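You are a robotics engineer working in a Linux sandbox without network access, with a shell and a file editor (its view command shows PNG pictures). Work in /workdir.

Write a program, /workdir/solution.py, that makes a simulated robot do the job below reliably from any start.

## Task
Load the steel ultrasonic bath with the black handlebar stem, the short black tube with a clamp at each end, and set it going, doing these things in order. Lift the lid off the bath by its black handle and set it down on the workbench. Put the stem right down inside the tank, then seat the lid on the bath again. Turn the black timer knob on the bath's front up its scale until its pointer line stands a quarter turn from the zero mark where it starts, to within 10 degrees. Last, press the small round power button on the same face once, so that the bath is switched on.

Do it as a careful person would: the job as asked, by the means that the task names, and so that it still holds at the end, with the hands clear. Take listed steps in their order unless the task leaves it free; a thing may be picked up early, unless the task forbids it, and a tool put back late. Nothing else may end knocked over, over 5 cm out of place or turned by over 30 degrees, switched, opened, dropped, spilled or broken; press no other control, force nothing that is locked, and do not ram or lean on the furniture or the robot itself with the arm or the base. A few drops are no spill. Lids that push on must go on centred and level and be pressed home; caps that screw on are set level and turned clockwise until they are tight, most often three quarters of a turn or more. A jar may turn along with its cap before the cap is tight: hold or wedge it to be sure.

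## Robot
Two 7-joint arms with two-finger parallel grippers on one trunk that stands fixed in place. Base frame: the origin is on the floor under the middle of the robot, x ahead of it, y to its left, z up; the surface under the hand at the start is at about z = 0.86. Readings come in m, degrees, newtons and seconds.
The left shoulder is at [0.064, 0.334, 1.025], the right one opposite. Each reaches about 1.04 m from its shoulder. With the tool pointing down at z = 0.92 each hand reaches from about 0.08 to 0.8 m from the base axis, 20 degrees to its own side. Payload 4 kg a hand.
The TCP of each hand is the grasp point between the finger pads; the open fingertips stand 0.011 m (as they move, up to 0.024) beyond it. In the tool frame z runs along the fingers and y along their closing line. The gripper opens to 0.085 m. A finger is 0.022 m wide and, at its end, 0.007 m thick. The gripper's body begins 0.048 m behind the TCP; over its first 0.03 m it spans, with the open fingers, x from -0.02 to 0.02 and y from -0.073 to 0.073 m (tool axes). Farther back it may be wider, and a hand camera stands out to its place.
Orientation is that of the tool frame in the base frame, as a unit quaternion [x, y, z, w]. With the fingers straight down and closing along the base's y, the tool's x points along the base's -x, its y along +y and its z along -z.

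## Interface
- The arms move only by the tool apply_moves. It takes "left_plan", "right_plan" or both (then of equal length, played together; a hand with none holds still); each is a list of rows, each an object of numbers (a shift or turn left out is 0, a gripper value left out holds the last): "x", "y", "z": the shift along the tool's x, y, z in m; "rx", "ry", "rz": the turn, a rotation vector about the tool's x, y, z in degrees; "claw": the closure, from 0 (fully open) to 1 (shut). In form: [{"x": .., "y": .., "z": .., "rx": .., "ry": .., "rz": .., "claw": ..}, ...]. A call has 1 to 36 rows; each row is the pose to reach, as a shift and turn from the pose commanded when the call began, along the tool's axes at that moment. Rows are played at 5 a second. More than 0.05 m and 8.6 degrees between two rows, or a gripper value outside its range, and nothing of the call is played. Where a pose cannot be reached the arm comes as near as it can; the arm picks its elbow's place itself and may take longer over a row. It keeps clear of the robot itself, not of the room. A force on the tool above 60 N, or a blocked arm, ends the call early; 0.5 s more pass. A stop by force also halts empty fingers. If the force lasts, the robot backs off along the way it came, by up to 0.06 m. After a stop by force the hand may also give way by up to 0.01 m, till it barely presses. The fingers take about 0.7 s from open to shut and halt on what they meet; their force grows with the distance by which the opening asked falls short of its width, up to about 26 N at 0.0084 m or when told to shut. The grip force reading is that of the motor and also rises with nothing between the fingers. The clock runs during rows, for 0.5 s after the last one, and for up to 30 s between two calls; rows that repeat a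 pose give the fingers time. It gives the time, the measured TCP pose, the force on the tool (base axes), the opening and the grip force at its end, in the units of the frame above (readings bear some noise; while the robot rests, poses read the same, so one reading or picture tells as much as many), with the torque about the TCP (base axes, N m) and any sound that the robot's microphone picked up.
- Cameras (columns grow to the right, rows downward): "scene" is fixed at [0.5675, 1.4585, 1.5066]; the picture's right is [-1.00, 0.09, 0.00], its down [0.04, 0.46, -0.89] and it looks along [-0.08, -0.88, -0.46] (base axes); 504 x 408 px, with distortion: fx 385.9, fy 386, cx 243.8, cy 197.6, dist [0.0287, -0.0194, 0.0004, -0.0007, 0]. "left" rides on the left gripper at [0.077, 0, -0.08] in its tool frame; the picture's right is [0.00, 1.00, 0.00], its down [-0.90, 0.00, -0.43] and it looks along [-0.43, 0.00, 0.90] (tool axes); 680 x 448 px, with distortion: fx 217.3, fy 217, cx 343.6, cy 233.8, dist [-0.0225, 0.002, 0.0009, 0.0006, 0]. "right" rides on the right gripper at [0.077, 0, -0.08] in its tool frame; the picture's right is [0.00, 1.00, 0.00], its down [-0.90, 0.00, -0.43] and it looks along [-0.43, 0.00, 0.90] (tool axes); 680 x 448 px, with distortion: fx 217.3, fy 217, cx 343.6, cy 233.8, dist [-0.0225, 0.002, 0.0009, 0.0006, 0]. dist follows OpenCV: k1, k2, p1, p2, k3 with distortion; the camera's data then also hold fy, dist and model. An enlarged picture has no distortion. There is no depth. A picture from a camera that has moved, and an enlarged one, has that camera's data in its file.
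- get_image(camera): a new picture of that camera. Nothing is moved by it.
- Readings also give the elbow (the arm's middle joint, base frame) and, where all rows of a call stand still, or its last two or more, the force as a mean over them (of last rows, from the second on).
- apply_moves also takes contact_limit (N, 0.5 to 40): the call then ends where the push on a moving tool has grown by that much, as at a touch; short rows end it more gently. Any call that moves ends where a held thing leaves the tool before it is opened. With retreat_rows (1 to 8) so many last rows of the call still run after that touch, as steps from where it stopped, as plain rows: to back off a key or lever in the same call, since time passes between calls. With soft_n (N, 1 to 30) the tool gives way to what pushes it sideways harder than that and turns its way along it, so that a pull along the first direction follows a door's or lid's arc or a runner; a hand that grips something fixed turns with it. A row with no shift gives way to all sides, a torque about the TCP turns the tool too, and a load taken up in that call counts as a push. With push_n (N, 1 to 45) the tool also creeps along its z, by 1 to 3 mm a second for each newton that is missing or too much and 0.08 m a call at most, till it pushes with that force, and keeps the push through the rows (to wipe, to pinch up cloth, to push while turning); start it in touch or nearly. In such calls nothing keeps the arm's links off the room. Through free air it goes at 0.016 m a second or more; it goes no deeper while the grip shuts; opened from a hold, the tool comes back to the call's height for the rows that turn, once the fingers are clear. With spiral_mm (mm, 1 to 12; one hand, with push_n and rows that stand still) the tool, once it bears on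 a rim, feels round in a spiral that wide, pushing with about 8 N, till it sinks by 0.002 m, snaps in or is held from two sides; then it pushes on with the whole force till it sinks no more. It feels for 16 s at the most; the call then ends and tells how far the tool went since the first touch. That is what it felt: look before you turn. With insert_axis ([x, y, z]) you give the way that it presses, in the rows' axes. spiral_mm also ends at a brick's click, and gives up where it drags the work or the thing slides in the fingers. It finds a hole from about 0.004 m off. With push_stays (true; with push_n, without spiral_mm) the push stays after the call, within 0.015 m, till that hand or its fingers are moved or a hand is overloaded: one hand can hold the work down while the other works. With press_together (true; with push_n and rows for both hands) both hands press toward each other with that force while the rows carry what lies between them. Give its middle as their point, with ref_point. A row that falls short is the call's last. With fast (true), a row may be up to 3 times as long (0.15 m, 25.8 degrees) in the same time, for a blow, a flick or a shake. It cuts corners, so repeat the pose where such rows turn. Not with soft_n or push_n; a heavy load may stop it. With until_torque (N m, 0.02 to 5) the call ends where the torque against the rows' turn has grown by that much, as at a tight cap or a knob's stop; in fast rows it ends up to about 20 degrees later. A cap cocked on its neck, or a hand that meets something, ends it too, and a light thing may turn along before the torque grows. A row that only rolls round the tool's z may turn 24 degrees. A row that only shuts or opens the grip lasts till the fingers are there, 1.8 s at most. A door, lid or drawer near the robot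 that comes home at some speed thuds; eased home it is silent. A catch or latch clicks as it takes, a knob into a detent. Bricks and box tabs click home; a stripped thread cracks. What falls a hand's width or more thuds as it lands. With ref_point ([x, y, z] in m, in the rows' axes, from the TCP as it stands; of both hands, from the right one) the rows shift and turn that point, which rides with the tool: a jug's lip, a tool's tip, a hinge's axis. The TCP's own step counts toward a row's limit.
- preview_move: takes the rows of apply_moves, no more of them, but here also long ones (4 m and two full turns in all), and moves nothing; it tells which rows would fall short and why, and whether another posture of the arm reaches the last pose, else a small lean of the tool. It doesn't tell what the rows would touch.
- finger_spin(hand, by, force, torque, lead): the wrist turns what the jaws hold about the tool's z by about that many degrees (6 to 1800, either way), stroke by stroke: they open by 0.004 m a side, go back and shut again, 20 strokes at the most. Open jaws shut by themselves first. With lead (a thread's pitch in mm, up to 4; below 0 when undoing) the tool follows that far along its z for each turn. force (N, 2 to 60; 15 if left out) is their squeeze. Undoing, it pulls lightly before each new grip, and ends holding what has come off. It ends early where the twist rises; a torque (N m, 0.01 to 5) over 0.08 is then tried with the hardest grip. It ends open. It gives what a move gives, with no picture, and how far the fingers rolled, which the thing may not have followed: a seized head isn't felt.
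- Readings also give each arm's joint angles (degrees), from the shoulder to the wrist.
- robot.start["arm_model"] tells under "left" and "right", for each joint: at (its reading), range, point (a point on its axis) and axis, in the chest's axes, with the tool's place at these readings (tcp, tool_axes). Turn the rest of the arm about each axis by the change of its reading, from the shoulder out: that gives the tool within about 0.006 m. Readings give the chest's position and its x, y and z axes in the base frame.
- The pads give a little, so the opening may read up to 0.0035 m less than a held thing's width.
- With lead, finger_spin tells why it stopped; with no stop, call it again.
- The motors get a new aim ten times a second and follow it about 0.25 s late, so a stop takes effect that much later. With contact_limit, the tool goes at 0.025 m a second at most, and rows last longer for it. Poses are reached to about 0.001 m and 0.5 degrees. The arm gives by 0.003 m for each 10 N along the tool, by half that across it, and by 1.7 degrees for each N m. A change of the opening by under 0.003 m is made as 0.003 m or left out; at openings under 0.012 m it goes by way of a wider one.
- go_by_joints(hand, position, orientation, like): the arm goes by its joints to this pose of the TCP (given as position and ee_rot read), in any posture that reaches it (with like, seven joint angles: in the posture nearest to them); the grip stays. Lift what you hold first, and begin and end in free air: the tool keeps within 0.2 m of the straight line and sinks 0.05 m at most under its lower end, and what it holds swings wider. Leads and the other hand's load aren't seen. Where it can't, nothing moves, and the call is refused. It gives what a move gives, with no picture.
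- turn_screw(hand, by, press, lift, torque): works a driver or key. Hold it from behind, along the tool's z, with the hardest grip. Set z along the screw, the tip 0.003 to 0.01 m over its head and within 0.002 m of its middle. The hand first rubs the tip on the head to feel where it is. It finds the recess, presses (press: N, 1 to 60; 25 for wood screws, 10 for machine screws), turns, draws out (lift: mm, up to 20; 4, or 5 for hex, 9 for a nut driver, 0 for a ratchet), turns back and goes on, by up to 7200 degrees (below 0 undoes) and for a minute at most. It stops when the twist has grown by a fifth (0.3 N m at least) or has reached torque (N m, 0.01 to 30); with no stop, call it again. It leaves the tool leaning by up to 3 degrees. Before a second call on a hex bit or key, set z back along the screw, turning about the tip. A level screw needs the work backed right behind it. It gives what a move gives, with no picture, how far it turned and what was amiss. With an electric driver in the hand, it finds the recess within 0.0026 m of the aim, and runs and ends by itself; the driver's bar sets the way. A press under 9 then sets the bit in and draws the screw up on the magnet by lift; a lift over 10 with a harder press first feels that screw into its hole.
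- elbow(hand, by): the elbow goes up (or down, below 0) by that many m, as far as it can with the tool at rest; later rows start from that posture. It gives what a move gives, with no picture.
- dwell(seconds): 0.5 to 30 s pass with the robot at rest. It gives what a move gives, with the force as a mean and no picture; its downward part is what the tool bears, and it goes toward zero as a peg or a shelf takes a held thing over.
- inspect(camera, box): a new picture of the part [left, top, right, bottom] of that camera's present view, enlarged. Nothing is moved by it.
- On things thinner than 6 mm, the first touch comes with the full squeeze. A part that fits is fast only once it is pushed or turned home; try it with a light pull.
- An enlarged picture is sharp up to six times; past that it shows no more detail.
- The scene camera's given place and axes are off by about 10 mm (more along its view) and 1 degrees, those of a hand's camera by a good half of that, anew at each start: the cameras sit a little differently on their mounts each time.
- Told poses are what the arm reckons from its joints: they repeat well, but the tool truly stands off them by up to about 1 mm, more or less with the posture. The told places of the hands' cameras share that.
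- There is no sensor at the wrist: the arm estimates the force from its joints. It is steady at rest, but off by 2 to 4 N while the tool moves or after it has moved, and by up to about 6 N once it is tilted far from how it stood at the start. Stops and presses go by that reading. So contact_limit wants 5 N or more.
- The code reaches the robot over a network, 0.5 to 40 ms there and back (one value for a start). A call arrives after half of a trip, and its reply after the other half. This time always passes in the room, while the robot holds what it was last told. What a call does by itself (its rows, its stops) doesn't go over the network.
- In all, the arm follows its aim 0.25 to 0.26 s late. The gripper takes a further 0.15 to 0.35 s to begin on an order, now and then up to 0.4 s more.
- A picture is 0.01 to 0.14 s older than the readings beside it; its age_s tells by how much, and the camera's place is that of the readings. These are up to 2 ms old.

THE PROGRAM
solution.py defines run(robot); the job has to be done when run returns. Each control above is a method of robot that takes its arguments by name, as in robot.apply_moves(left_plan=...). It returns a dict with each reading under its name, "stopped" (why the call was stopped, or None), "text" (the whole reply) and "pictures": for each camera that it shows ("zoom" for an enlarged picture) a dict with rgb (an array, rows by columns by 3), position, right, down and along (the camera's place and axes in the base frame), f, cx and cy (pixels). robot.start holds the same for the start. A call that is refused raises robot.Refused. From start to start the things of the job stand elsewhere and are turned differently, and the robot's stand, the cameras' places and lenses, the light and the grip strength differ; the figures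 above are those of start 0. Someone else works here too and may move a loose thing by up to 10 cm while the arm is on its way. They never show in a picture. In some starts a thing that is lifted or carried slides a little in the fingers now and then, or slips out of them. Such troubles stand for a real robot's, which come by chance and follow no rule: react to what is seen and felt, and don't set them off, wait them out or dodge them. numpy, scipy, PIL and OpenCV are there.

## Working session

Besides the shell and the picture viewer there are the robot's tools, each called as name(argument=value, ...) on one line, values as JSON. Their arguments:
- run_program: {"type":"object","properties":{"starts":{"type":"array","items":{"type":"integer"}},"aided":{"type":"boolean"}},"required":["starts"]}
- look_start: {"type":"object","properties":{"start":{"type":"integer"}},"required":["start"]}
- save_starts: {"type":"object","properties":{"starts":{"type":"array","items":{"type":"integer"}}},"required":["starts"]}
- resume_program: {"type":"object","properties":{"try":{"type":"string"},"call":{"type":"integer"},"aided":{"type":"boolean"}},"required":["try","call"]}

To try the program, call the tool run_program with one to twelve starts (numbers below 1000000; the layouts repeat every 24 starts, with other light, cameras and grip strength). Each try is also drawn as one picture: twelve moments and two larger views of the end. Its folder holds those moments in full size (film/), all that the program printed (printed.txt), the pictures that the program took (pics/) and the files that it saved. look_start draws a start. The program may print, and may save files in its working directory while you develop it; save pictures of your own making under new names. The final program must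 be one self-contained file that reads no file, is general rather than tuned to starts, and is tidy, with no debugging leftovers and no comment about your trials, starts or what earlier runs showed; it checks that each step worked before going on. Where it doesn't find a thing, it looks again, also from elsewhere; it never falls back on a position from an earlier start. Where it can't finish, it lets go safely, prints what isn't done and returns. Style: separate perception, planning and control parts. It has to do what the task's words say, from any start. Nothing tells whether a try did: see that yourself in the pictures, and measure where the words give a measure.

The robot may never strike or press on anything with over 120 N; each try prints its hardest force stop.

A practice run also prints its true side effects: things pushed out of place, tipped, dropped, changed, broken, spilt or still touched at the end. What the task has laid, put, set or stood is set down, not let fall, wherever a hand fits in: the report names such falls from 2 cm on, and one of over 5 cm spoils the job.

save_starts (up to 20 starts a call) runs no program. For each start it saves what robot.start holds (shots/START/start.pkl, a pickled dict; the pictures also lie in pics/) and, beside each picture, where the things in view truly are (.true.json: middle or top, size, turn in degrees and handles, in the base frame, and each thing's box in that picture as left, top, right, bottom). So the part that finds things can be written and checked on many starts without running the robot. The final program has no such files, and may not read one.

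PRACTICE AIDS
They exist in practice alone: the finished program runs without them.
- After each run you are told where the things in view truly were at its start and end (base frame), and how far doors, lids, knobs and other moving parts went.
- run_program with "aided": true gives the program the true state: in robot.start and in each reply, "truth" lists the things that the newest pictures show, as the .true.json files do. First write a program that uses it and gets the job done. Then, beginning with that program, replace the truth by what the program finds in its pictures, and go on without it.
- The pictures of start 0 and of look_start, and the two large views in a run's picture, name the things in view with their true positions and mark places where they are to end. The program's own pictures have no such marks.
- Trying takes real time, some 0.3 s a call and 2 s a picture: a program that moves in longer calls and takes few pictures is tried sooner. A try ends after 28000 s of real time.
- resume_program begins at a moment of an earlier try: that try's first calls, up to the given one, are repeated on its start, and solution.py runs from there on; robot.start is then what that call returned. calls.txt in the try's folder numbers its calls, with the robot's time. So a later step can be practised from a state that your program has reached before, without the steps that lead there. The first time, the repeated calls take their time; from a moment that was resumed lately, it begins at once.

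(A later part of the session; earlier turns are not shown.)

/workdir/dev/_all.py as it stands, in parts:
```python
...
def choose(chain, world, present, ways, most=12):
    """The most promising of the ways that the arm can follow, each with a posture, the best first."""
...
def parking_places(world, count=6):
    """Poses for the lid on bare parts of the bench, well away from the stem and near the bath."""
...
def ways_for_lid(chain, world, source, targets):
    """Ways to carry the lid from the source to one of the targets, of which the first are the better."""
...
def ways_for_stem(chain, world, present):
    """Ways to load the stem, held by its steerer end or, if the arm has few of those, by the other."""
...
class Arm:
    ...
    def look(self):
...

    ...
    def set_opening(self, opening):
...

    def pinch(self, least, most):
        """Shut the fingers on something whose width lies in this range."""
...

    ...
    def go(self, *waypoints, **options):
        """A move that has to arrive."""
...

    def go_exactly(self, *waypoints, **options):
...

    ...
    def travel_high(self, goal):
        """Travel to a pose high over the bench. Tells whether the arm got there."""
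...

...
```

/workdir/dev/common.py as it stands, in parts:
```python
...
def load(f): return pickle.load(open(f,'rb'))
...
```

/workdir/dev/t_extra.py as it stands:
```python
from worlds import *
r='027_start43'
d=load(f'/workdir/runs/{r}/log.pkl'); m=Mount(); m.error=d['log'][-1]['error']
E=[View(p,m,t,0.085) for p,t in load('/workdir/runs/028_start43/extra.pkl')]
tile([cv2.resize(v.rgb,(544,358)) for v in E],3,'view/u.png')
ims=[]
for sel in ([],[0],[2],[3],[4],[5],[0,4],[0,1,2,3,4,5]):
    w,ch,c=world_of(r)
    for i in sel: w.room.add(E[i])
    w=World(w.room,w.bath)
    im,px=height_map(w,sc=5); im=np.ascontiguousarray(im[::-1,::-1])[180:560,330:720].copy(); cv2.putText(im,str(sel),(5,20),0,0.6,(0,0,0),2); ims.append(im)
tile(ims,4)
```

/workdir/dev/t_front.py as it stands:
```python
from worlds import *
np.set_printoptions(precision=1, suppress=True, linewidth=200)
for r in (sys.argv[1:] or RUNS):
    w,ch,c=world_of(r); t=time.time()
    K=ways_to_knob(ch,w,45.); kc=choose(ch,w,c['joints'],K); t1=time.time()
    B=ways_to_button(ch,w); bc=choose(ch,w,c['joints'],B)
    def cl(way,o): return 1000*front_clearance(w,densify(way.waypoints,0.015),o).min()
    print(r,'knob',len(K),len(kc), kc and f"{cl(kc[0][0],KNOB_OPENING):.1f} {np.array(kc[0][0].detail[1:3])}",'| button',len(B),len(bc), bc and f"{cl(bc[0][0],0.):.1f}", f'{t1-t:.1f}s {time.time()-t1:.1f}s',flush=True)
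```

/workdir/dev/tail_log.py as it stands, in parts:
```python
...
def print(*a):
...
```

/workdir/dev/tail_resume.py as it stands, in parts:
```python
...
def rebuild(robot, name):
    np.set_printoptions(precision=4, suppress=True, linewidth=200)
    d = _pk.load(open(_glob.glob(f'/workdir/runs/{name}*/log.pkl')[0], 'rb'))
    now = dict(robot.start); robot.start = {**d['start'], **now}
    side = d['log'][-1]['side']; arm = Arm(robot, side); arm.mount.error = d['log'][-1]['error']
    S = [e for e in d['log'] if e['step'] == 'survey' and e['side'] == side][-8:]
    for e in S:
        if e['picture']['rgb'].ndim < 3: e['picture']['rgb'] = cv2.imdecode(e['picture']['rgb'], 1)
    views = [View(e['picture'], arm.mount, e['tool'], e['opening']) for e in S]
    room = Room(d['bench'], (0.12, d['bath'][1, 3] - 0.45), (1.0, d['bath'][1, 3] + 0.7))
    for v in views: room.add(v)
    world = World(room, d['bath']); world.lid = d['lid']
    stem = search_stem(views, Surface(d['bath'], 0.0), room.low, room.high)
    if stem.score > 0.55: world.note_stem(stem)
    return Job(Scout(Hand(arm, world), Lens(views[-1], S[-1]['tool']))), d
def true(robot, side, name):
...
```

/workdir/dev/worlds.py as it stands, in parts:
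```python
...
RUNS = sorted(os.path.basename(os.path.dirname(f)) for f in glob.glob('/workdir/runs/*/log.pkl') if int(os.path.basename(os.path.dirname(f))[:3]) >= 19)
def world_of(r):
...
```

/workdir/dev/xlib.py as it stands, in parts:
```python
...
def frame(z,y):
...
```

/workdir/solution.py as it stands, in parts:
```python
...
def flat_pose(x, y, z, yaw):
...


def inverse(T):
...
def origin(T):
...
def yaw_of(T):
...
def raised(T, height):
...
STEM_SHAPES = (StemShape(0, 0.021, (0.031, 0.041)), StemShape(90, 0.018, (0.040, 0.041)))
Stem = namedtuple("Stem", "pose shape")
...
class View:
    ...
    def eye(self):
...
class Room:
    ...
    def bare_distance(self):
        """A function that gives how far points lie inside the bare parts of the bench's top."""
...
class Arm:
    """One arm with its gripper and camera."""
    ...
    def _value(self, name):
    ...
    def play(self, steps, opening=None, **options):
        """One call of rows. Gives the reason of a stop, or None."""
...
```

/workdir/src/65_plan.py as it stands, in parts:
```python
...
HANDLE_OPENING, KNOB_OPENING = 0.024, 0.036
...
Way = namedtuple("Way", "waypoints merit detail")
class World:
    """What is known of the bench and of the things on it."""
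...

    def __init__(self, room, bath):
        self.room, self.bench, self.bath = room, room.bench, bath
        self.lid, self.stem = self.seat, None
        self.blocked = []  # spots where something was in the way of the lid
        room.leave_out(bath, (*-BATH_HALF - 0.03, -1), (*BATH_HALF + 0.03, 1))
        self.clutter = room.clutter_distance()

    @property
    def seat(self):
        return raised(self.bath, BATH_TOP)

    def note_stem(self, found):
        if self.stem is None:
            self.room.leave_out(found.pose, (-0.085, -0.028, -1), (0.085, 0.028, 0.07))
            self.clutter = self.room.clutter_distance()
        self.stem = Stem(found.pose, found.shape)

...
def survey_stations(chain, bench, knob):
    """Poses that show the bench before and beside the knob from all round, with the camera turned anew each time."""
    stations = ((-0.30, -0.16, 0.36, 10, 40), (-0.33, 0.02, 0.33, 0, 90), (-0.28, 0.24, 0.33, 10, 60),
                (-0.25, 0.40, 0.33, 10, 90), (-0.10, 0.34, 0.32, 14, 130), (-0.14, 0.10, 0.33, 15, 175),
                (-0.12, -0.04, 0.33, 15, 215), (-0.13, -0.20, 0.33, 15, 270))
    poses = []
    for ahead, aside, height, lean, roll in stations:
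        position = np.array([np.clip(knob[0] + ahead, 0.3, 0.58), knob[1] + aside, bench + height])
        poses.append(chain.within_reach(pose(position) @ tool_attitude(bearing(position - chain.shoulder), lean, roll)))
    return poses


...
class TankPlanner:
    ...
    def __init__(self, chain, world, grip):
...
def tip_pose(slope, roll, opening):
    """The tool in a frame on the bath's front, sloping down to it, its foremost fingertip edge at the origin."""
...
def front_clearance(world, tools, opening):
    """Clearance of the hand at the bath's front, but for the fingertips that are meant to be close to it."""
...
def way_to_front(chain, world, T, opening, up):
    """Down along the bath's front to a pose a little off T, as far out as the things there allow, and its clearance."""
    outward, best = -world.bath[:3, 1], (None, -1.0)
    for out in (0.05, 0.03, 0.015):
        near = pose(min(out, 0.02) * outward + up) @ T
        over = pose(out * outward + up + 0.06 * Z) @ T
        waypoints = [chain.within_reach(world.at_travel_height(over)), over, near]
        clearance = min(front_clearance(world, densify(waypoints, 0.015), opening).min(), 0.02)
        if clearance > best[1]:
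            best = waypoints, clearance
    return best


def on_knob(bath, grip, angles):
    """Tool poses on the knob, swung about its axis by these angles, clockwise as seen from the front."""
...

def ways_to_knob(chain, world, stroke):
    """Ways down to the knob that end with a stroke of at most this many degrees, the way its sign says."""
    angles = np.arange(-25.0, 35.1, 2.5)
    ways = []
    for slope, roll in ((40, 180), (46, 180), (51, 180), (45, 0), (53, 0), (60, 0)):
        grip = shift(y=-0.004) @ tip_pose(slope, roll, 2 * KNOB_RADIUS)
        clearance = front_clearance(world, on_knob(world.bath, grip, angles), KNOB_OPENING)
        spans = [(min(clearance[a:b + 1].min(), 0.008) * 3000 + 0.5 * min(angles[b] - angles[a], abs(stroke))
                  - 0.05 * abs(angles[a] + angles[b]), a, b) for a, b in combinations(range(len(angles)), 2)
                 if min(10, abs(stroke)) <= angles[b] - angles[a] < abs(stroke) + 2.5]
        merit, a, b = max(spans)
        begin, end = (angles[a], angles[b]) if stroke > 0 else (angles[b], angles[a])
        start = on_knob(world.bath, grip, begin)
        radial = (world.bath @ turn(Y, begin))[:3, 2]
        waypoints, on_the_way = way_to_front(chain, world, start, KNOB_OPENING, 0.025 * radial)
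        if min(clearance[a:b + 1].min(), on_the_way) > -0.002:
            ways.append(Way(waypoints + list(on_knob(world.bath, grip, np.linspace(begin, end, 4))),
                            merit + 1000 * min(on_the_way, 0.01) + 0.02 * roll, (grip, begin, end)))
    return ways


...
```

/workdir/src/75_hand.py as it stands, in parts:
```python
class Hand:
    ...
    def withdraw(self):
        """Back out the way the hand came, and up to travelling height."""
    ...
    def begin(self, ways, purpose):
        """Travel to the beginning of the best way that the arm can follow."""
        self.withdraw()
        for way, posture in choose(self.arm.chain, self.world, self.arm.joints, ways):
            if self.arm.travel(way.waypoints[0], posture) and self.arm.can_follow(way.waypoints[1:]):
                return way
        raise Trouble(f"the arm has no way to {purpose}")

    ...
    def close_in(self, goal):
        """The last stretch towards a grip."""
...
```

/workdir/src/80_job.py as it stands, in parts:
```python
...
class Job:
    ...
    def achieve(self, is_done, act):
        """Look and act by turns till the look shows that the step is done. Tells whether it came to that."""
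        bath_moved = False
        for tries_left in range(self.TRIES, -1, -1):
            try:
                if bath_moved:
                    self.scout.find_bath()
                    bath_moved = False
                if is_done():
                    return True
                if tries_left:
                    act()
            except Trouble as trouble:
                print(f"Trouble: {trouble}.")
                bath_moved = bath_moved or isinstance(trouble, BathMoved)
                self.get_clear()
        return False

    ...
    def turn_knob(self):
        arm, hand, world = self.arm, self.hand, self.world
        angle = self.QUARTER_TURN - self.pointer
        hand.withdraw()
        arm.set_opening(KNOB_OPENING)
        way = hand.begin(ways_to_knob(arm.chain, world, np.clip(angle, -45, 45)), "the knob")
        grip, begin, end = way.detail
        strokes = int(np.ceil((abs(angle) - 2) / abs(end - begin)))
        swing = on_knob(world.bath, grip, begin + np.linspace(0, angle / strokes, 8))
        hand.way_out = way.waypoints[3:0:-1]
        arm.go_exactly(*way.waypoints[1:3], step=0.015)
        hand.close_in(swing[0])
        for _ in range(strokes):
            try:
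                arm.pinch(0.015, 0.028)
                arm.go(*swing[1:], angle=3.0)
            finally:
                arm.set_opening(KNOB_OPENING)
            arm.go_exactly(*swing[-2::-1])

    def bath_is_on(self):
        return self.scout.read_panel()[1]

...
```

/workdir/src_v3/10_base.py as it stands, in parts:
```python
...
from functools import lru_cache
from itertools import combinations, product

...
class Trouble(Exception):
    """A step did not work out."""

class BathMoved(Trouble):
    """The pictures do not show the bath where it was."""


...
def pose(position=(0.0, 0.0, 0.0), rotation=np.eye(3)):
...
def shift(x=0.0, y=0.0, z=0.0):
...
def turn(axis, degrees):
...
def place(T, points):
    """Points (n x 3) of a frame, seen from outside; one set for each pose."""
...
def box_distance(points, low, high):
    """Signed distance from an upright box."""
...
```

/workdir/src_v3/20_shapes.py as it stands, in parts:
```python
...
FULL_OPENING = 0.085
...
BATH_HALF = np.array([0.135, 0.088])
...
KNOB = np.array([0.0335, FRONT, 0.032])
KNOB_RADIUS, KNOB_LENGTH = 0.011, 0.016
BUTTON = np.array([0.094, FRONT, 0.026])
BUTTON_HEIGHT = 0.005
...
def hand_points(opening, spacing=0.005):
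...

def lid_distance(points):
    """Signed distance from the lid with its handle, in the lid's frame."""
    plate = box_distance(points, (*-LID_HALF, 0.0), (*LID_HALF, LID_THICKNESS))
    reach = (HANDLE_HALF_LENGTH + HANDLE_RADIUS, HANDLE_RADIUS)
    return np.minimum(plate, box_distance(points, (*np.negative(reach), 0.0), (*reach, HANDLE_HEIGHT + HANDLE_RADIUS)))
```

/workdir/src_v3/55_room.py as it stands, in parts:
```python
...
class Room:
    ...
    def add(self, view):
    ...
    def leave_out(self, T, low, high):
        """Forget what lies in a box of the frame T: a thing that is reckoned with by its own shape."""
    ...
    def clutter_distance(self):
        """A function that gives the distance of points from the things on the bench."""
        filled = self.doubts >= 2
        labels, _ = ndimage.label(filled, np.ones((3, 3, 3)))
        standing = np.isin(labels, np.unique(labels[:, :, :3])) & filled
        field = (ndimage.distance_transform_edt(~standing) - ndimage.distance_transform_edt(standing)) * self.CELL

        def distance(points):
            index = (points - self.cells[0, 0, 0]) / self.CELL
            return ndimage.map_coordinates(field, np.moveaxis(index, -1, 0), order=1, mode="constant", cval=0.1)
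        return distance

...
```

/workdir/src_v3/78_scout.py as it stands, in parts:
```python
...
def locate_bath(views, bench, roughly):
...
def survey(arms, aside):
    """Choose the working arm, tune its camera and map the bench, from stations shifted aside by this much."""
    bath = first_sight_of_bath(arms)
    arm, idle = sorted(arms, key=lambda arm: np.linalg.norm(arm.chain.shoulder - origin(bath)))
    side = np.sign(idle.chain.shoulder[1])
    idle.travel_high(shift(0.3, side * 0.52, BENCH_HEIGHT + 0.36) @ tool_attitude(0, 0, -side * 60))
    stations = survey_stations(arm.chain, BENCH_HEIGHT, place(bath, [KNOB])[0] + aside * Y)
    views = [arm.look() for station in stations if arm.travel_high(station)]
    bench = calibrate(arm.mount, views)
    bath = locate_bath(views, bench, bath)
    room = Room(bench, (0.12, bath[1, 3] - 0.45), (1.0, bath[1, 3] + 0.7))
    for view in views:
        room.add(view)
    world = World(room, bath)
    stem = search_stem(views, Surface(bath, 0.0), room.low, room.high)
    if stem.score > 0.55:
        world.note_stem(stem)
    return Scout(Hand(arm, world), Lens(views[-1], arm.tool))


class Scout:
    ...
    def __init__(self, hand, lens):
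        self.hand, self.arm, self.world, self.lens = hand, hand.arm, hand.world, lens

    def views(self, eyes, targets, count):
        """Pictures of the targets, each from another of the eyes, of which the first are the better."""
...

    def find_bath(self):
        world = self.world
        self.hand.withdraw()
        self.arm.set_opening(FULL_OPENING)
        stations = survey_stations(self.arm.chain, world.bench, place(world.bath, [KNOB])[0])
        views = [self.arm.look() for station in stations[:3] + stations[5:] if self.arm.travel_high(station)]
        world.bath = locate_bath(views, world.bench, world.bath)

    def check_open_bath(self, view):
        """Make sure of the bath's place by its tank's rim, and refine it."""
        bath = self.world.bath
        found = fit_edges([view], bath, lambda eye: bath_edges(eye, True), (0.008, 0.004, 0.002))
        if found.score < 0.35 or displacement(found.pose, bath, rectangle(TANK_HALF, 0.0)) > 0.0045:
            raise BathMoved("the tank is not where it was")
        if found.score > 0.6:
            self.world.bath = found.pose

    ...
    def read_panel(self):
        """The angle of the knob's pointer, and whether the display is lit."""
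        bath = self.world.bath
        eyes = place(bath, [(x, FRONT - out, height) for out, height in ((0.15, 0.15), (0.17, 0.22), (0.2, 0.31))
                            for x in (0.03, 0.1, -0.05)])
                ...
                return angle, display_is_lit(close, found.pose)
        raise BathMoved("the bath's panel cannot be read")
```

View /workdir/view/u.png

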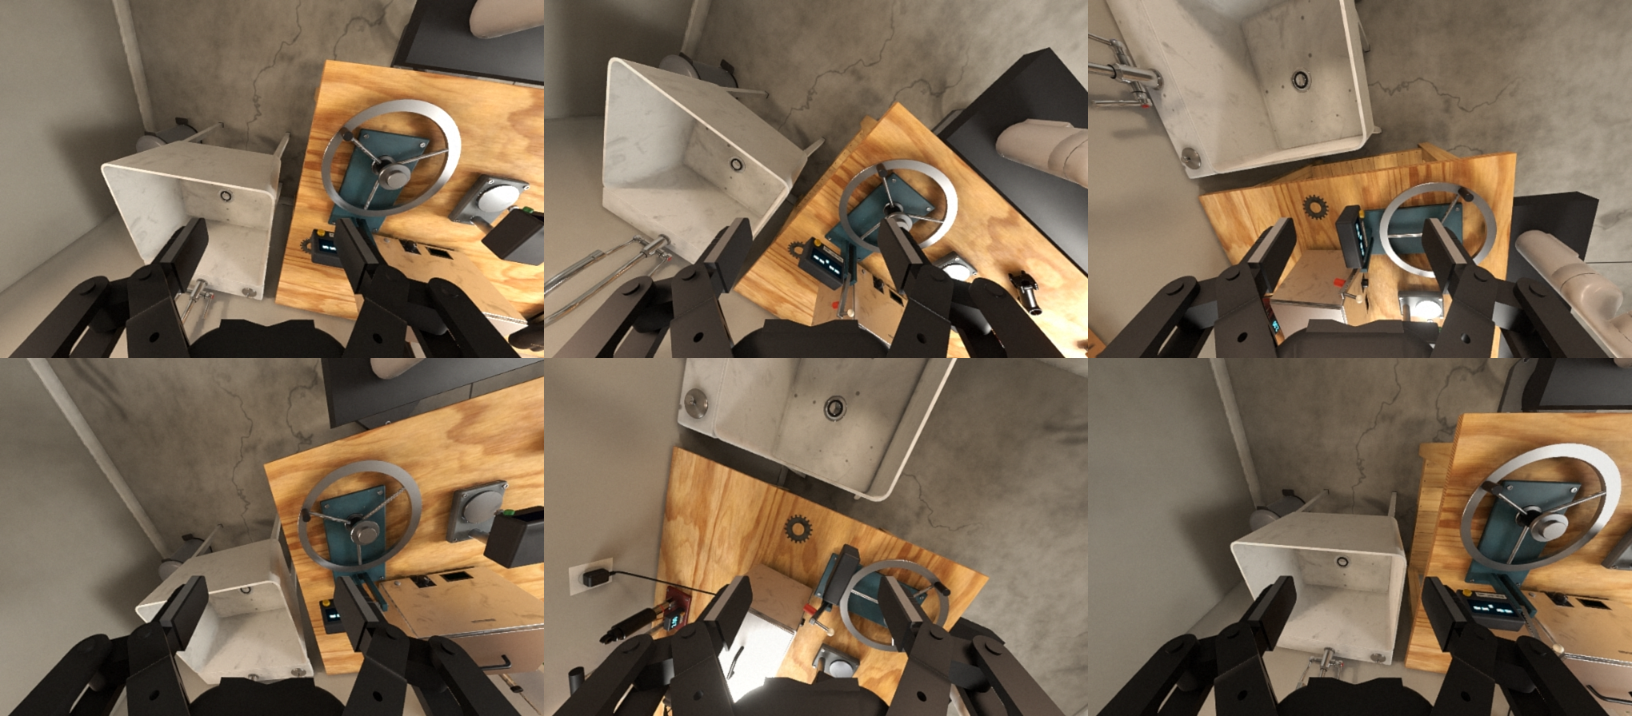

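View /workdir/view/t.png

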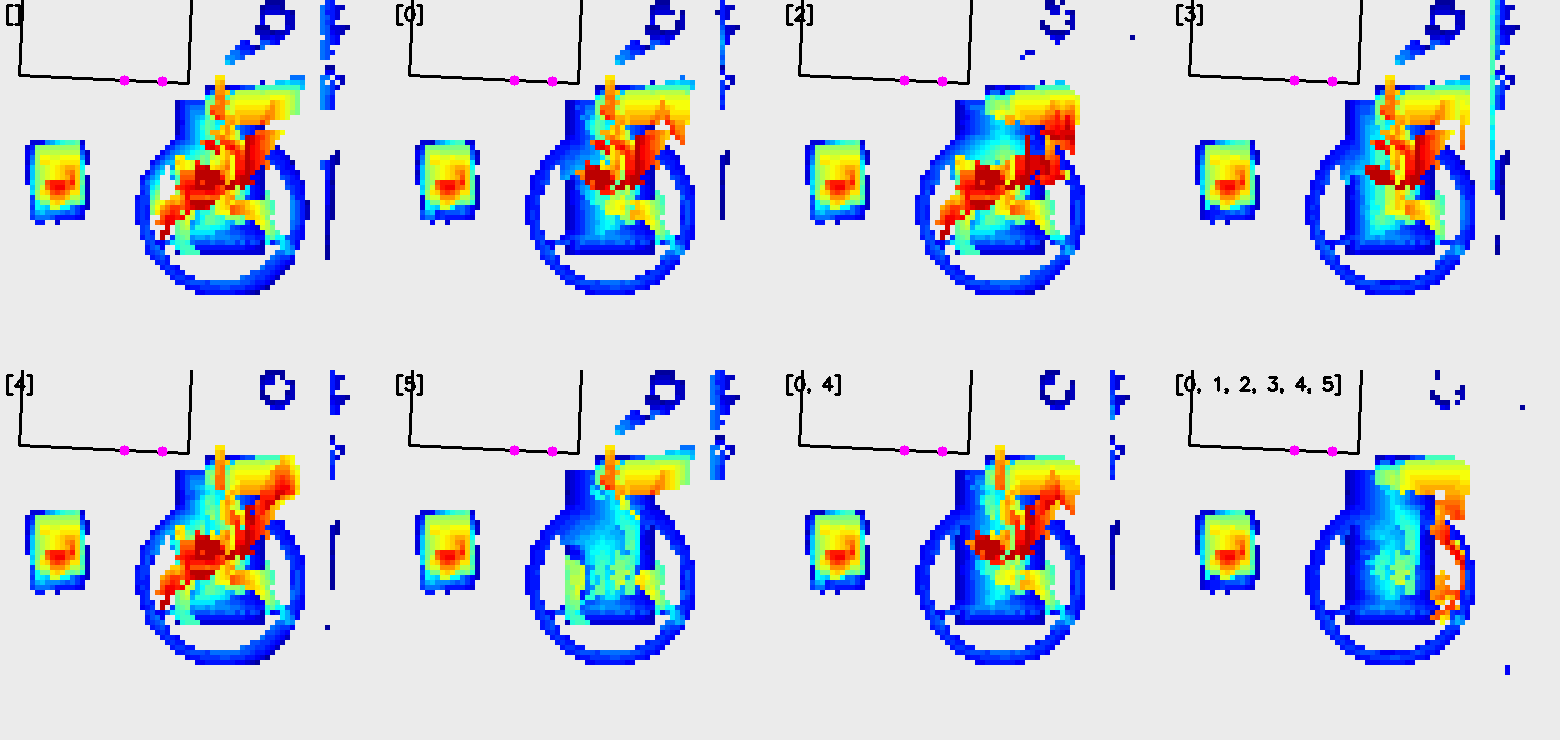

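```bash
cd /workdir; cat > dev/sub.py <<'EOF'
def sub(f, a, b):
    f='/workdir/src/'+f; s=open(f).read(); assert s.count(a)==1, (f,a,s.count(a)); open(f,'w').write(s.replace(a,b))
def between_marks(f, a, z, b):
    f='/workdir/src/'+f; s=open(f).read(); i=s.index(a); j=s.index(z,i) if z else len(s); open(f,'w').write(s[:i]+b+s[j:])
EOF
cd dev; python3 - <<'EOF'
from sub import *
sub('10_base.py','''class BathMoved(Trouble):
    """The pictures do not show the bath where it was."""''','''class MapTrouble(Trouble):
    """The bath is not where the map has it, or the map shows no way."""''')
sub('10_base.py',"from itertools import combinations, product","from itertools import combinations, cycle, product")
sub('20_shapes.py','''def lid_distance(points):''','''def knob_distance(points):
    """Signed distance from the timer knob, in the bath's frame."""
    return box_distance(points - KNOB, (-KNOB_RADIUS, -KNOB_LENGTH, -KNOB_RADIUS), (KNOB_RADIUS, 0.0, KNOB_RADIUS))


def lid_distance(points):''')
sub('55_room.py','''        """A function that gives the distance of points from the things on the bench."""
        filled = self.doubts >= 2
''','''        """A function that gives the distance of points from the things on the bench, flat ones and shadows apart."""
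        filled = (self.doubts >= 2) & (self.cells[..., 2] > self.bench + self.CELL)
''')
between_marks('65_plan.py','    def __init__(self, room, bath):','    @property\n    def seat','''    def __init__(self, room, bath, views):
        self.room, self.bench = room, room.bench
        self.note_survey(bath, views)
        self.lid, self.stem = self.seat, None
        self.blocked = []  # spots where something was in the way of the lid

''')
sub('65_plan.py','''    def note_stem(self, found):
        if self.stem is None:
            self.room.leave_out(found.pose, (-0.085, -0.028, -1), (0.085, 0.028, 0.07))
            self.clutter = self.room.clutter_distance()
''','''    def note_survey(self, bath, views):
        self.bath = bath
        for view in views:
            self.room.add(view)
        self.room.leave_out(bath, (*-BATH_HALF - 0.03, -1), (*BATH_HALF + 0.03, 1))
        self.clutter = self.room.clutter_distance()

    def note_stem(self, found):
        if self.stem is None:
            self.room.leave_out(found.pose, (-0.09, -0.034, -1), (0.09, 0.034, 0.07))
            self.clutter = self.room.clutter_distance()
''')
sub('65_plan.py','''(-0.12, -0.04, 0.33, 15, 215), (-0.13, -0.20, 0.33, 15, 270))''','''(-0.12, -0.04, 0.33, 15, 215), (-0.13, -0.20, 0.33, 15, 270), (-0.26, -0.46, 0.33, 10, 300))''')
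sub('65_plan.py',"    for out in (0.05, 0.03, 0.015):","    for out in (0.05, 0.03, 0.015, 0.008):")
between_marks('65_plan.py','def ways_to_knob(',None,'''def free_swings(world, grip, stroke):
    """The best swings on the knob, of at most this stroke, near upright and anywhere: merit, middle and span."""
    angles = np.arange(-50.0, 50.1, 2.5)
    clearance = front_clearance(world, on_knob(world.bath, grip, angles), KNOB_OPENING)
    swings = []
    for a, b in combinations(range(len(angles)), 2):
        least, middle, span = clearance[a:b + 1].min(), (angles[a] + angles[b]) / 2, angles[b] - angles[a]
        if least > -0.002 and min(10, stroke) <= span < stroke + 2.5:
            swings.append((3000 * min(least, 0.01) + 0.5 * min(span, stroke) - 0.15 * abs(middle), middle, span))
    upright = [swing for swing in swings if abs(swing[1]) + swing[2] / 2 <= 30]
    return {max(choice) for choice in (upright, swings) if choice}


def ways_to_knob(chain, world, stroke):
    """Ways down to the knob that end with a swing to and fro, over at most this many degrees."""
    ways = []
    for slope, roll in ((40, 180), (46, 180), (51, 180), (45, 0), (53, 0), (60, 0)):
        grip = shift(y=-0.004) @ tip_pose(slope, roll, 2 * KNOB_RADIUS)
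        for merit, middle, span in free_swings(world, grip, stroke):
            swing = on_knob(world.bath, grip, middle + span * np.array([0, -0.5, 0, 0.5]))
            radial = (world.bath @ turn(Y, middle))[:3, 2]
            waypoints, clearance = way_to_front(chain, world, swing[0], KNOB_OPENING, 0.025 * radial)
            if clearance > -0.002:
                merit += 1000 * min(clearance, 0.01) + 0.02 * roll
                ways.append(Way([*waypoints, *swing], merit, (grip, middle, span)))
    return ways


def ways_to_button(chain, world):
    """Ways that end with the shut fingertips on the button."""
    touches, ways = [], []
    for slope, swing, roll in product((40, 50, 60), range(-60, 61, 10), (180, 0, 135, 225)):
        T = pose(BUTTON - BUTTON_HEIGHT * Y) @ turn(Y, swing) @ tip_pose(slope, roll, 0.0)
        clearance = min(front_clearance(world, world.bath @ T, 0.0), 0.015,
                        knob_distance(place(T, hand_points(0.0, 0.008))).min())
        touches.append((2000 * clearance - 0.15 * abs(swing) - 0.1 * slope - 3 * (roll % 180 > 0), world.bath @ T))
    for merit, T in sorted(touches, key=lambda touch: -touch[0])[:16]:
        waypoints, clearance = way_to_front(chain, world, T, 0.0, np.zeros(3))
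        if min(clearance, front_clearance(world, T, 0.0)) > -0.002:
            ways.append(Way([*waypoints, T], merit + 1000 * min(clearance, 0.015), None))
    return ways
''')
sub('75_hand.py','raise Trouble(f"the arm has no way to {purpose}")','raise MapTrouble(f"the arm has no way to {purpose}")')
sub('78_scout.py','''    for view in views:
        room.add(view)
    world = World(room, bath)
''','''    world = World(room, bath, views)
''')
between_marks('78_scout.py','    def find_bath(self):','    def check_open_bath','''    def survey_again(self):
        """Find the bath anew and improve the map, each time from other stations."""
        world = self.world
        self.hand.withdraw()
        self.arm.set_opening(FULL_OPENING)
        stations = survey_stations(self.arm.chain, world.bench, place(world.bath, [KNOB])[0] + next(self.shifts))
        views = [self.arm.look() for station in stations if self.arm.travel_high(station)]
        world.note_survey(locate_bath(views, world.bench, world.bath), views)

''')
sub('78_scout.py','''        self.hand, self.arm, self.world, self.lens = hand, hand.arm, hand.world, lens
''','''        self.hand, self.arm, self.world, self.lens = hand, hand.arm, hand.world, lens
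        self.shifts = cycle(((0.05, 0.06, 0), (-0.05, -0.04, 0), (-0.04, 0.08, 0), (0.06, -0.03, 0)))
''')
sub('78_scout.py','raise BathMoved("the tank is','raise MapTrouble("the tank is')
sub('78_scout.py','raise BathMoved("the bath\'s panel','raise MapTrouble("the bath\'s panel')
sub('80_job.py','''        bath_moved = False
        for''','''        map_in_doubt = False
        for''')
sub('80_job.py','''                if bath_moved:
                    self.scout.find_bath()
                    bath_moved = False
''','''                if map_in_doubt:
                    self.scout.survey_again()
                    map_in_doubt = False
''')
sub('80_job.py',"bath_moved = bath_moved or isinstance(trouble, BathMoved)","map_in_doubt = map_in_doubt or isinstance(trouble, MapTrouble)")
sub('80_job.py',"            self.scout.find_bath()\n","            self.scout.survey_again()\n")
between_marks('80_job.py','        way = hand.begin(ways_to_knob(','    def bath_is_on','''        way = hand.begin(ways_to_knob(arm.chain, world, min(abs(angle), 45)), "the knob")
        grip, middle, span = way.detail
        strokes = int(np.ceil((abs(angle) - 2) / span))
        swing = on_knob(world.bath, grip, middle + np.linspace(-0.5, 0.5, 8) * angle / strokes)
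        _, over, near, on = way.waypoints[:4]
        hand.way_out = [on, near, over]
        arm.go_exactly(over, near, step=0.015)
        hand.close_in(on)
        for _ in range(strokes):
            arm.go_exactly(swing[0])
            try:
                arm.pinch(0.015, 0.028)
                arm.go(*swing[1:], angle=3.0)
            finally:
                arm.set_opening(KNOB_OPENING)
            arm.go(on)

''')
EOF
sed -i 's/w = World(room, c\[.bath.\])/w = World(room, c["bath"], [])/' worlds.py; sed -i 's/World(w.room,w.bath)/World(w.room,w.bath,[])/' t_extra.py; sed -i "s/    for v in views: room.add(v)\n    world = World(room, d\['bath'\])/XX/; s/world = World(room, d\['bath'\]);/world = World(room, d['bath'], []);/" tail_resume.py
sed -i 's/bc and f"{cl(bc\[0\]\[0\],0.):.1f}"/bc and f"{cl(bc[0][0],0.):.1f} {np.round((inverse(w.bath)@bc[0][0].waypoints[-1])[:3,2]*10)}"/' t_front.py; python3 t_front.py
```

```text
019_start24 knob 9 12 11.5 [-2.5 45. ] | button 16 12 15.7 [ 4.  6. -7.] 1.8s 1.6s
019_start25 knob 9 12 10.5 [ 0. 45.] | button 16 12 17.0 [ 0.  5. -9.] 1.9s 1.5s
019_start3 knob 6 12 12.4 [ 0. 45.] | button 16 12 17.0 [ 2.  5. -9.] 1.8s 1.8s
019_start9 knob 6 12 10.2 [-2.5 45. ] | button 13 12 13.9 [ 3.  6. -7.] 1.9s 2.2s
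020_start10 knob 4 8 10.0 [11.2 27.5] | button 16 12 15.7 [-0.  6. -8.] 1.0s 1.6s
020_start11 knob 6 12 12.4 [ 0. 45.] | button 16 12 16.8 [ 2.  5. -9.] 1.6s 1.8s
020_start12 knob 4 8 12.4 [ 0. 45.] | button 16 12 15.7 [ 0.  6. -8.] 1.0s 1.5s
020_start2 knob 10 12 12.4 [ 0. 45.] | button 16 12 15.7 [-1.  6. -8.] 1.5s 1.3s
020_start4 knob 7 12 9.9 [-7.5 45. ] | button 13 12 14.8 [ 5.  6. -6.] 1.7s 1.7s
020_start5 knob 5 10 11.2 [11.2 27.5] | button 16 12 15.7 [-0.  6. -8.] 1.1s 1.5s
020_start7 knob 6 12 11.4 [ 0. 45.] | button 16 12 16.2 [ 4.  6. -7.] 1.5s 1.4s
020_start8 knob 6 12 12.4 [ 0. 45.] | button 16 12 19.8 [-0.  8. -6.] 1.6s 1.8s
027_start13 knob 10 12 12.4 [ 0. 45.] | button 16 12 14.1 [-0.  6. -8.] 1.6s 1.6s
027_start14 knob 12 12 12.1 [-17.5  45. ] | button 15 12 12.6 [ 6.  5. -7.] 1.7s 1.5s
027_start15 knob 6 12 10.2 [-32.5  30. ] | button 16 12 15.7 [ 0.  6. -8.] 1.4s 1.5s
027_start16 knob 12 12 12.4 [-12.5  45. ] | button 16 12 15.5 [ 4.  6. -7.] 1.8s 1.7s
027_start17 knob 5 10 12.4 [-1.2 12.5] | button 11 12 11.8 [ 3.  6. -7.] 1.0s 1.7s
027_start20 knob 6 12 11.3 [ 5. 45.] | button 16 12 16.7 [ 0.  8. -6.] 1.5s 1.7s
027_start21 knob 6 12 12.4 [ 0. 45.] | button 16 12 19.8 [ 0.  8. -6.] 1.7s 1.6s
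027_start22 knob 9 12 12.4 [ 0. 45.] | button 16 12 15.7 [ 0.  6. -8.] 1.5s 1.6s
027_start23 knob 9 12 12.4 [-5. 45.] | button 16 12 15.7 [ 3.  6. -7.] 1.7s 1.6s
027_start30 knob 3 6 9.7 [15. 10.] | button 16 12 15.7 [-0.  6. -8.] 0.8s 2.0s
027_start42 knob 10 12 10.1 [-15.  45.] | button 16 12 15.7 [-3.  6. -7.] 1.7s 1.6s
027_start43 knob 1 2 0.9 [ 0. 10.] | button 2 4 3.5 [ 3.  5. -8.] 0.4s 1.0s
```

```bash
cd /workdir/dev; cat > t_stem.py <<'EOF'
from worlds import *
np.set_printoptions(precision=1, suppress=True, linewidth=200)
for r in (sys.argv[1:] or RUNS):
    w,ch,c=world_of(r); t=time.time()
    P=parking_places(w); L=ways_for_lid(ch,w,w.lid,P); lc=choose(ch,w,c['joints'],L); t1=time.time()
    if lc: w.lid=lc[0][0].detail[1]
    if w.stem is None: print(r,'no stem'); continue
    S=ways_for_stem(ch,w,c['joints']); sc=choose(ch,w,c['joints'],S)
    print(r,'park',len(P),len(L),len(lc),'| stem',len(S),len(sc), sc and f"merit {sc[0][0].merit:.0f} low {1000*sc[0][0].detail[3][-1][2,3]:.0f}", f'{t1-t:.1f}s {time.time()-t1:.1f}s',flush=True)
EOF
python3 t_stem.py > /tmp/stem.txt 2>&1 &
cd /workdir; sed -n 49,112p runs/027_start43/notes.txt | cut -c1-230; wait; cat /tmp/stem.txt
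```

```text
    search_stem 0.00 [0. 0. 0.] y0.0 t0.0  
  -> False
STEP load_stem 110.5 calls 57
    way to carry the stem: 15 ways, merit -56.1, end [ 663.  -272.  1007.7] y102.9 t145.1 [ 44.  24. -16.  51.   8. 111.  12.] grip [-38.7   0.    8. ] y180.0 t175.0 0.056 low [  0.    1.4 116.6] y15.1 t39.9
  picture 16 t=136.6 by watch
    fit_stem 0.77 [319.3 -27.9 881.2] y-110.4 t0.0 0.031 moved [-0.7  0.8  0. ] y0.4 t0.0
  picture 17 t=138.1 by watch
    fit_stem 0.83 [319.5 -27.7 881.2] y-110.2 t0.0 0.031 moved [-0.3  0.1  0. ] y0.2 t0.0
    felt: left [ 0.1 -0.4 -0.1] [-1.  -0.4 -0.5]
    pinch 0.0308 [-1.1 -0.9  0.8]
  picture 18 t=144.1 by check_held_stem
    fit_held_stem 0.94 [320.  -27.4 949.1] y-110.2 t2.4 0.031 moved [-0.4  0.1 -1.7] y-0.0 t2.5
    stop (call 71) stopped in row 5 (right hand): the held thing left the tool; the commanded pose is now the measured one
    heard (call 71) thud
PRINT Trouble: the held thing has slipped out.
STEP stem_is_in 149.0 calls 73
    way to look: 137 ways, merit -9.1, end [ 334.6  -83.5 1123.3] y65.9 t165.0 [32. -3. -8. 85. -2. 83. 25.] 
  picture 19 t=154.5 by views
    search_stem 0.81 [354.4 -46.7 881.2] y-51.7 t0.0 0.031 
    search_stem 0.00 [0. 0. 0.] y0.0 t0.0  
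    search_stem 0.48 [ 606.5 -245.4 1061.2] y88.7 t0.0 0.031 
  -> False
STEP load_stem 154.5 calls 78
    way to carry the stem: 19 ways, merit -51.3, end [ 667.2 -262.3 1000.3] y91.4 t167.8 [ 93.  29.  34.  62.  27. 110.  74.] grip [-43.7   0.    5.7] y180.0 t135.0 0.056 low [  0.   -1.5 111.5] y0.9 t33.3
  picture 20 t=182.9 by watch
    fit_stem 0.87 [354.7 -45.  881.2] y-51.7 t0.0 0.031 moved [-1.2  1.3  0. ] y-0.0 t0.0
  picture 21 t=184.4 by watch
    fit_stem 0.88 [355.3 -46.  881.2] y-51.9 t0.0 0.031 moved [ 1.2 -0.2  0. ] y-0.2 t0.0
  picture 22 t=185.9 by watch
    fit_stem 0.82 [355.4 -46.  881.2] y-51.9 t0.0 0.031 moved [0.  0.1 0. ] y0.1 t0.0
    stop (call 92) stopped in row 3 (right hand): the force on the tool changed by as much as was asked; the commanded pose now lies on the row's line, as far along as t
    stop (call 93) stopped in row 3 (right hand): the force on the tool changed by as much as was asked; the commanded pose now lies on the row's line, as far along as t
    stop (call 94) stopped in row 3 (right hand): the force on the tool changed by as much as was asked; the commanded pose now lies on the row's line, as far along as t
    felt: left [ -0.1  -0.2 -30.1] [-0.9 -0.7  2.4]
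PRINT Trouble: something is in the way.
STEP stem_is_in 194.9 calls 96
    way to look: 232 ways, merit -7.5, end [ 394.1 -107.6 1137.1] y124.2 t165.0 [35.  1.  5. 81. -4. 83. 93.] 
  picture 23 t=201.2 by views
    search_stem 0.79 [326.  -54.7 881.2] y-55.8 t0.0 0.031 
    search_stem 0.00 [0. 0. 0.] y0.0 t0.0  
    search_stem 0.00 [0. 0. 0.] y0.0 t0.0  
  -> False
STEP load_stem 201.2 calls 101
    way to carry the stem: 19 ways, merit -52.0, end [ 665.5 -264.3  998.3] y89.1 t172.8 [ 80.  22.  16.  58.  17. 112.  65.] grip [-41.4   0.    7.3] y180.0 t155.0 0.056 low [  0.   -3.9 110.2] y-0.4 t31.7
  picture 24 t=226.1 by watch
    fit_stem 0.87 [327.1 -53.1 881.2] y-55.4 t0.0 0.031 moved [-0.7  1.8  0. ] y0.4 t0.0
  picture 25 t=227.7 by watch
    fit_stem 0.86 [327.  -53.6 881.2] y-55.4 t0.0 0.031 moved [ 0.4 -0.4  0. ] y-0.1 t0.0
    felt: left [-0.3 -0.1  0.7] [-0.5  0.3  0.5]
    pinch 0.0308 [-1.2  1.4  0.7]
  picture 26 t=235.9 by check_held_stem
    fit_held_stem 0.95 [327.1 -53.7 950.9] y-55.3 t0.6 0.031 moved [-0.1  0.  -0.4] y0.0 t0.6
  picture 27 t=241.5 by load_stem
    fit_edges 0.90 [ 668.3 -296.5  860.2] y-92.4 t0.0  moved [0.7 0.5 0. ] y-0.5 t0.0
    felt: left [ 0.2 -1.2 -0.9] [-0.1 -0.3  1.6]
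    lowered: above the planned end by -7.1 [-0.1 -0.3  1.6] [-0.04  0.1   0.05]
  -> None
STEP stem_is_in 254.7 calls 123
    way to look: 178 ways, merit -7.4, end [ 657.4 -368.5 1137.1] y83.5 t165.0 [-2. 32.  6. 38. -6. 96. 89.] 
  picture 28 t=265.2 by views
    search_stem 0.51 [ 417.5 -170.7  881.2] y89.9 t0.0 0.031 
    search_stem 0.80 [ 664.8 -294.8  941.2] y-92.0 t0.0 0.031 
    search_stem 0.38 [ 704.9 -286.  1061.2] y84.6 t0.0 0.031 
    fit_edges 0.99 [ 668.8 -295.9  860.2] y-92.4 t0.0  moved [-0.6  0.5  0. ] y-0.0 t0.0
019_start24 park 6 46 12 | stem 18 12 merit -57 low 113 2.0s 14.9s
019_start25 park 6 21 12 | stem 13 12 merit -62 low 120 1.6s 9.9s
019_start3 park 5 8 12 | stem 10 4 merit -74 low 113 1.1s 10.7s
019_start9 park 6 28 12 | stem 11 4 merit -75 low 115 1.9s 13.6s
020_start10 park 6 42 12 | stem 18 13 merit -63 low 120 2.2s 17.9s
020_start11 park 6 30 12 | stem 16 12 merit -53 low 110 2.0s 13.0s
020_start12 park 6 46 12 | stem 19 12 merit -67 low 113 2.2s 19.4s
020_start2 park 1 8 12 | stem 10 12 merit -59 low 117 1.5s 10.9s
020_start4 park 6 48 12 | stem 12 13 merit -53 low 110 2.5s 12.5s
020_start5 park 6 46 12 | stem 8 12 merit -52 low 113 2.1s 11.1s
020_start7 park 6 40 12 | stem 9 12 merit -56 low 113 2.0s 12.7s
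020_start8 park 6 46 12 | stem 12 12 merit -52 low 112 2.2s 16.1s
027_start13 park 6 26 12 | stem 8 12 merit -62 low 120 2.4s 12.3s
027_start14 park 6 47 12 | stem 21 12 merit -56 low 117 2.1s 17.8s
027_start15 park 6 46 12 | stem 19 12 merit -53 low 110 2.8s 18.9s
027_start16 park 6 46 12 | stem 8 2 merit -97 low 116 1.9s 11.9s
027_start17 park 3 22 12 | stem 21 10 merit -63 low 117 1.8s 24.2s
027_start20 park 6 29 12 | stem 20 12 merit -72 low 116 1.9s 24.8s
027_start21 park 6 24 12 | stem 17 12 merit -52 low 111 1.8s 16.4s
027_start22 park 6 42 12 | stem 15 6 merit -82 low 119 2.0s 17.9s
027_start23 park 6 34 12 | stem 14 6 merit -55 low 113 1.7s 13.7s
027_start30 park 4 27 12 | stem 20 12 merit -52 low 111 1.9s 15.9s
027_start42 park 5 36 12 | stem 18 12 merit -55 low 116 2.0s 18.9s
027_start43 park 5 38 12 | stem 15 6 merit -56 low 117 3.2s 11.2s
```

```bash
cd /workdir/dev; cat > t_mc.py <<'EOF'
from worlds import *
np.set_printoptions(precision=0, suppress=True, linewidth=200)
seed=int(sys.argv[1]); rng=np.random.default_rng(seed)
for k in range(int(sys.argv[2])):
    r=RUNS[rng.integers(len(RUNS))]; w,ch,c=world_of(r); w.lid=c['lid'] if c['lid'][2,3]<0.9 else None
    if w.lid is None:
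        w.lid=w.seat; P=parking_places(w); w.lid=P[0]
    bare=w.room.bare_distance(); home=w.stem.pose
    for _ in range(200):
        shape=STEM_SHAPES[int(rng.random()<0.2)]; a=rng.uniform(0,2*np.pi); d=rng.uniform(0.02,0.12)
        T=flat_pose(home[0,3]+d*np.cos(a),home[1,3]+d*np.sin(a),w.bench+shape.height,rng.uniform(-180,180)); pts=place(T,shape.points)
        if w.clutter(pts).min()>0.012 and lid_distance(place(inverse(w.lid),pts)).min()>0.0 and pts[:,0].min()>0.22: break
    else: continue
    w.stem=Stem(T,shape); t=time.time()
    S=ways_for_stem(ch,w,c['joints']); sc=choose(ch,w,c['joints'],S)
    print(r,1000*T[:2,3],round(yaw_of(T)),STEM_SHAPES.index(shape),f'clutter {1000*w.clutter(pts).min():.0f} | stem',len(S),len(sc), f"merit {sc[0][0].merit:.0f} low {1000*sc[0][0].detail[3][-1][2,3]:.0f}" if sc else 'NONE', f'{time.time()-t:.0f}s',flush=True)
EOF
(OMP_NUM_THREADS=1 nohup python3 t_mc.py 1 80 > /tmp/mc1.txt 2>&1 &) ; cd /workdir; sed -n 72,80p runs/027_start15/calls.txt; cat src/*.py dev/tail_resume.py > solution.py; cat >> solution.py <<'EOF'
def run(robot):
    d = _pk.load(open('/workdir/runs/027_start15/log.pkl', 'rb')); robot.start = {**d['start'], **dict(robot.start)}
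    arm = Arm(robot, d['log'][-1]['side']); np.set_printoptions(precision=4, suppress=True)
    def tell(tag):
        t = true(robot, arm.side, 'handlebar stem')
        c = np.array(t['centre']) if t else None
        print(tag, 'tool', np.round(1000*origin(inverse(d['bath']) @ arm.tool),1), 'F', arm.force, 'open', arm.opening, arm._value('grip_force'),
              None if t is None else ('stem', np.round(1000*place(inverse(d['bath']), [c])[0],1), t.get('tilt'), t.get('foot_top_z')))
    tell('lowered')
    w = arm.opening
    arm.play([np.eye(4)], w - 0.0015); tell('eased')
    arm.set_opening(w + 0.006); tell('open')
    arm.go(raised(arm.tool, 0.02))
EOF
```

```text
72 153.4 s get_image
73 161.5 s apply_moves
74 163.4 s apply_moves
75 165.1 s apply_moves
76 166.4 s apply_moves
77 168.8 s apply_moves
78 169.9 s apply_moves
79 171.0 s dwell
80 175.8 s apply_moves
```

resume_program(try="027_start15", call=75, aided=true)

```text
start 15: the program ran to its end; ended at 169 s after 6 calls; force stops 0; side effects: none; picture: runs/029_start15/film.png
truly, at the start (base frame, m): bath lid middle [0.733, -0.337, 1.056], turned -108.0 degrees; plywood workbench top [0.65, 0.4, 0.86], turned -90.0 degrees; handlebar stem middle [0.365, -0.114, 0.881], turned -24.0 degrees; ultrasonic bath middle [0.733, -0.337, 0.95], turned -108.0 degrees; ultrasonic bath timer knob middle [0.631, -0.34, 0.892], turned to 0.0 degrees (shut 0.0, open 270.0); ultrasonic bath power button middle [0.619, -0.4, 0.886], slid to -0.0 (shut 0.0, open 0.002); thickness gauge plunger middle [0.4, -0.27, 1.01], slid to -0.0 (shut 0.0, open 0.03); thickness gauge power button middle [0.38, -0.292, 0.955], slid to -0.0 (shut 0.0, open 0.003); nail brush middle [0.3, 0.3, 0.877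], turned 0.0 degrees; feeler arm middle [0.551, -0.53, 1.025], turned to 105.0 degrees (shut -3.0, open 105.0); brake rotor middle [0.566, 0.225, 0.861], turned -90.0 degrees
truly, at the end (base frame, m): bath lid middle [0.569, -0.031, 0.876], turned -31.0 degrees; plywood workbench top [0.65, 0.4, 0.86], turned -90.0 degrees; handlebar stem middle [0.741, -0.327, 0.941], turned -104.0 degrees; ultrasonic bath middle [0.733, -0.337, 0.95], turned -108.0 degrees; ultrasonic bath timer knob middle [0.631, -0.34, 0.892], turned to 0.0 degrees (shut 0.0, open 270.0); ultrasonic bath power button middle [0.619, -0.4, 0.886], slid to -0.0 (shut 0.0, open 0.002); ultrasonic bath cord middle [0.968, -0.333, 0.901]; feeler arm middle [0.551, -0.53, 1.025], turned to 105.0 degrees (shut -3.0, open 105.0); shock pump handle middle [1.0, -0.13, 1.102], slid to 0.0 (shut 0.0, open 0.09); ultrasonic bath plug middle [1.097, -0.34, 1.02], turned -90.0 degrees; thickness gauge plunger middle [0.4, -0.27, 1.01], slid to -0.0 (shut 0.0, open 0.03); greasy sprocket middle [0.68, -0.62, 0.861], turned -90.0 degrees; thickness gauge power button middle [0.38, -0.292, 0.955], slid to -0.0 (shut 0.0, open 0.003); glazed brake pad middle [0.4, 0.47, 0.862], turned -90.0 degrees; worn out brake pad middle [0.4, 0.4, 0.862], turned -90.0 degrees; run-out zero button middle [0.52, -0.638, 0.96], slid to -0.0 (shut 0.0, open 0.003)
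truly, parts that move: ultrasonic bath timer knob turns from 0 (shut) to 270 (open) degrees: 0 at the start, 0 to 0 on the way, 0 at the end; ultrasonic bath power button slides from 0 (shut) to 2 (open) mm: -0 at the start, -0 to -0 on the way, -0 at the end; thickness gauge plunger slides from 0 (shut) to 30 (open) mm: -0 at the start, -0 to -0 on the way, -0 at the end; thickness gauge power button slides from 0 (shut) to 3 (open) mm: -0 at the start, -0 to -0 on the way, -0 at the end; feeler arm turns from -3 (shut) to 105 (open) degrees: 105 at the start, 105 to 105 on the way, 105 at the end; run-out handwheel turns from 0 (shut) to 360 (open) degrees: 60 at the start, 60 to 60 on the way, 60 at the end; run-out zero button slides from 0 (shut) to 3 (open) mm: -0 at the start, -0 to -0 on the way, -0 at the end; shock pump handle slides from 0 (shut) to 90 (open) mm: 0 at the start, 0 to 0 on the way, 0 at the end
lowered tool [-30.9   2.8 138.7] F [0.9 1.2 1.9] open 0.0307 25.7 ('stem', array([  0.4,   4.6, 113. ]), 29, [0.919, 1.028])
eased tool [-30.8   3.  138.8] F [0.3 0.6 0. ] open 0.0307 3.4 ('stem', array([  0.4,   4.6, 114. ]), 28, [0.92, 1.027])
open tool [-30.9   2.9 138.5] F [-0.1  0.5 -0.3] open 0.0365 0.2 ('stem', array([-10.7,   3.2,  81. ]), 0, [0.92, 0.962])
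```

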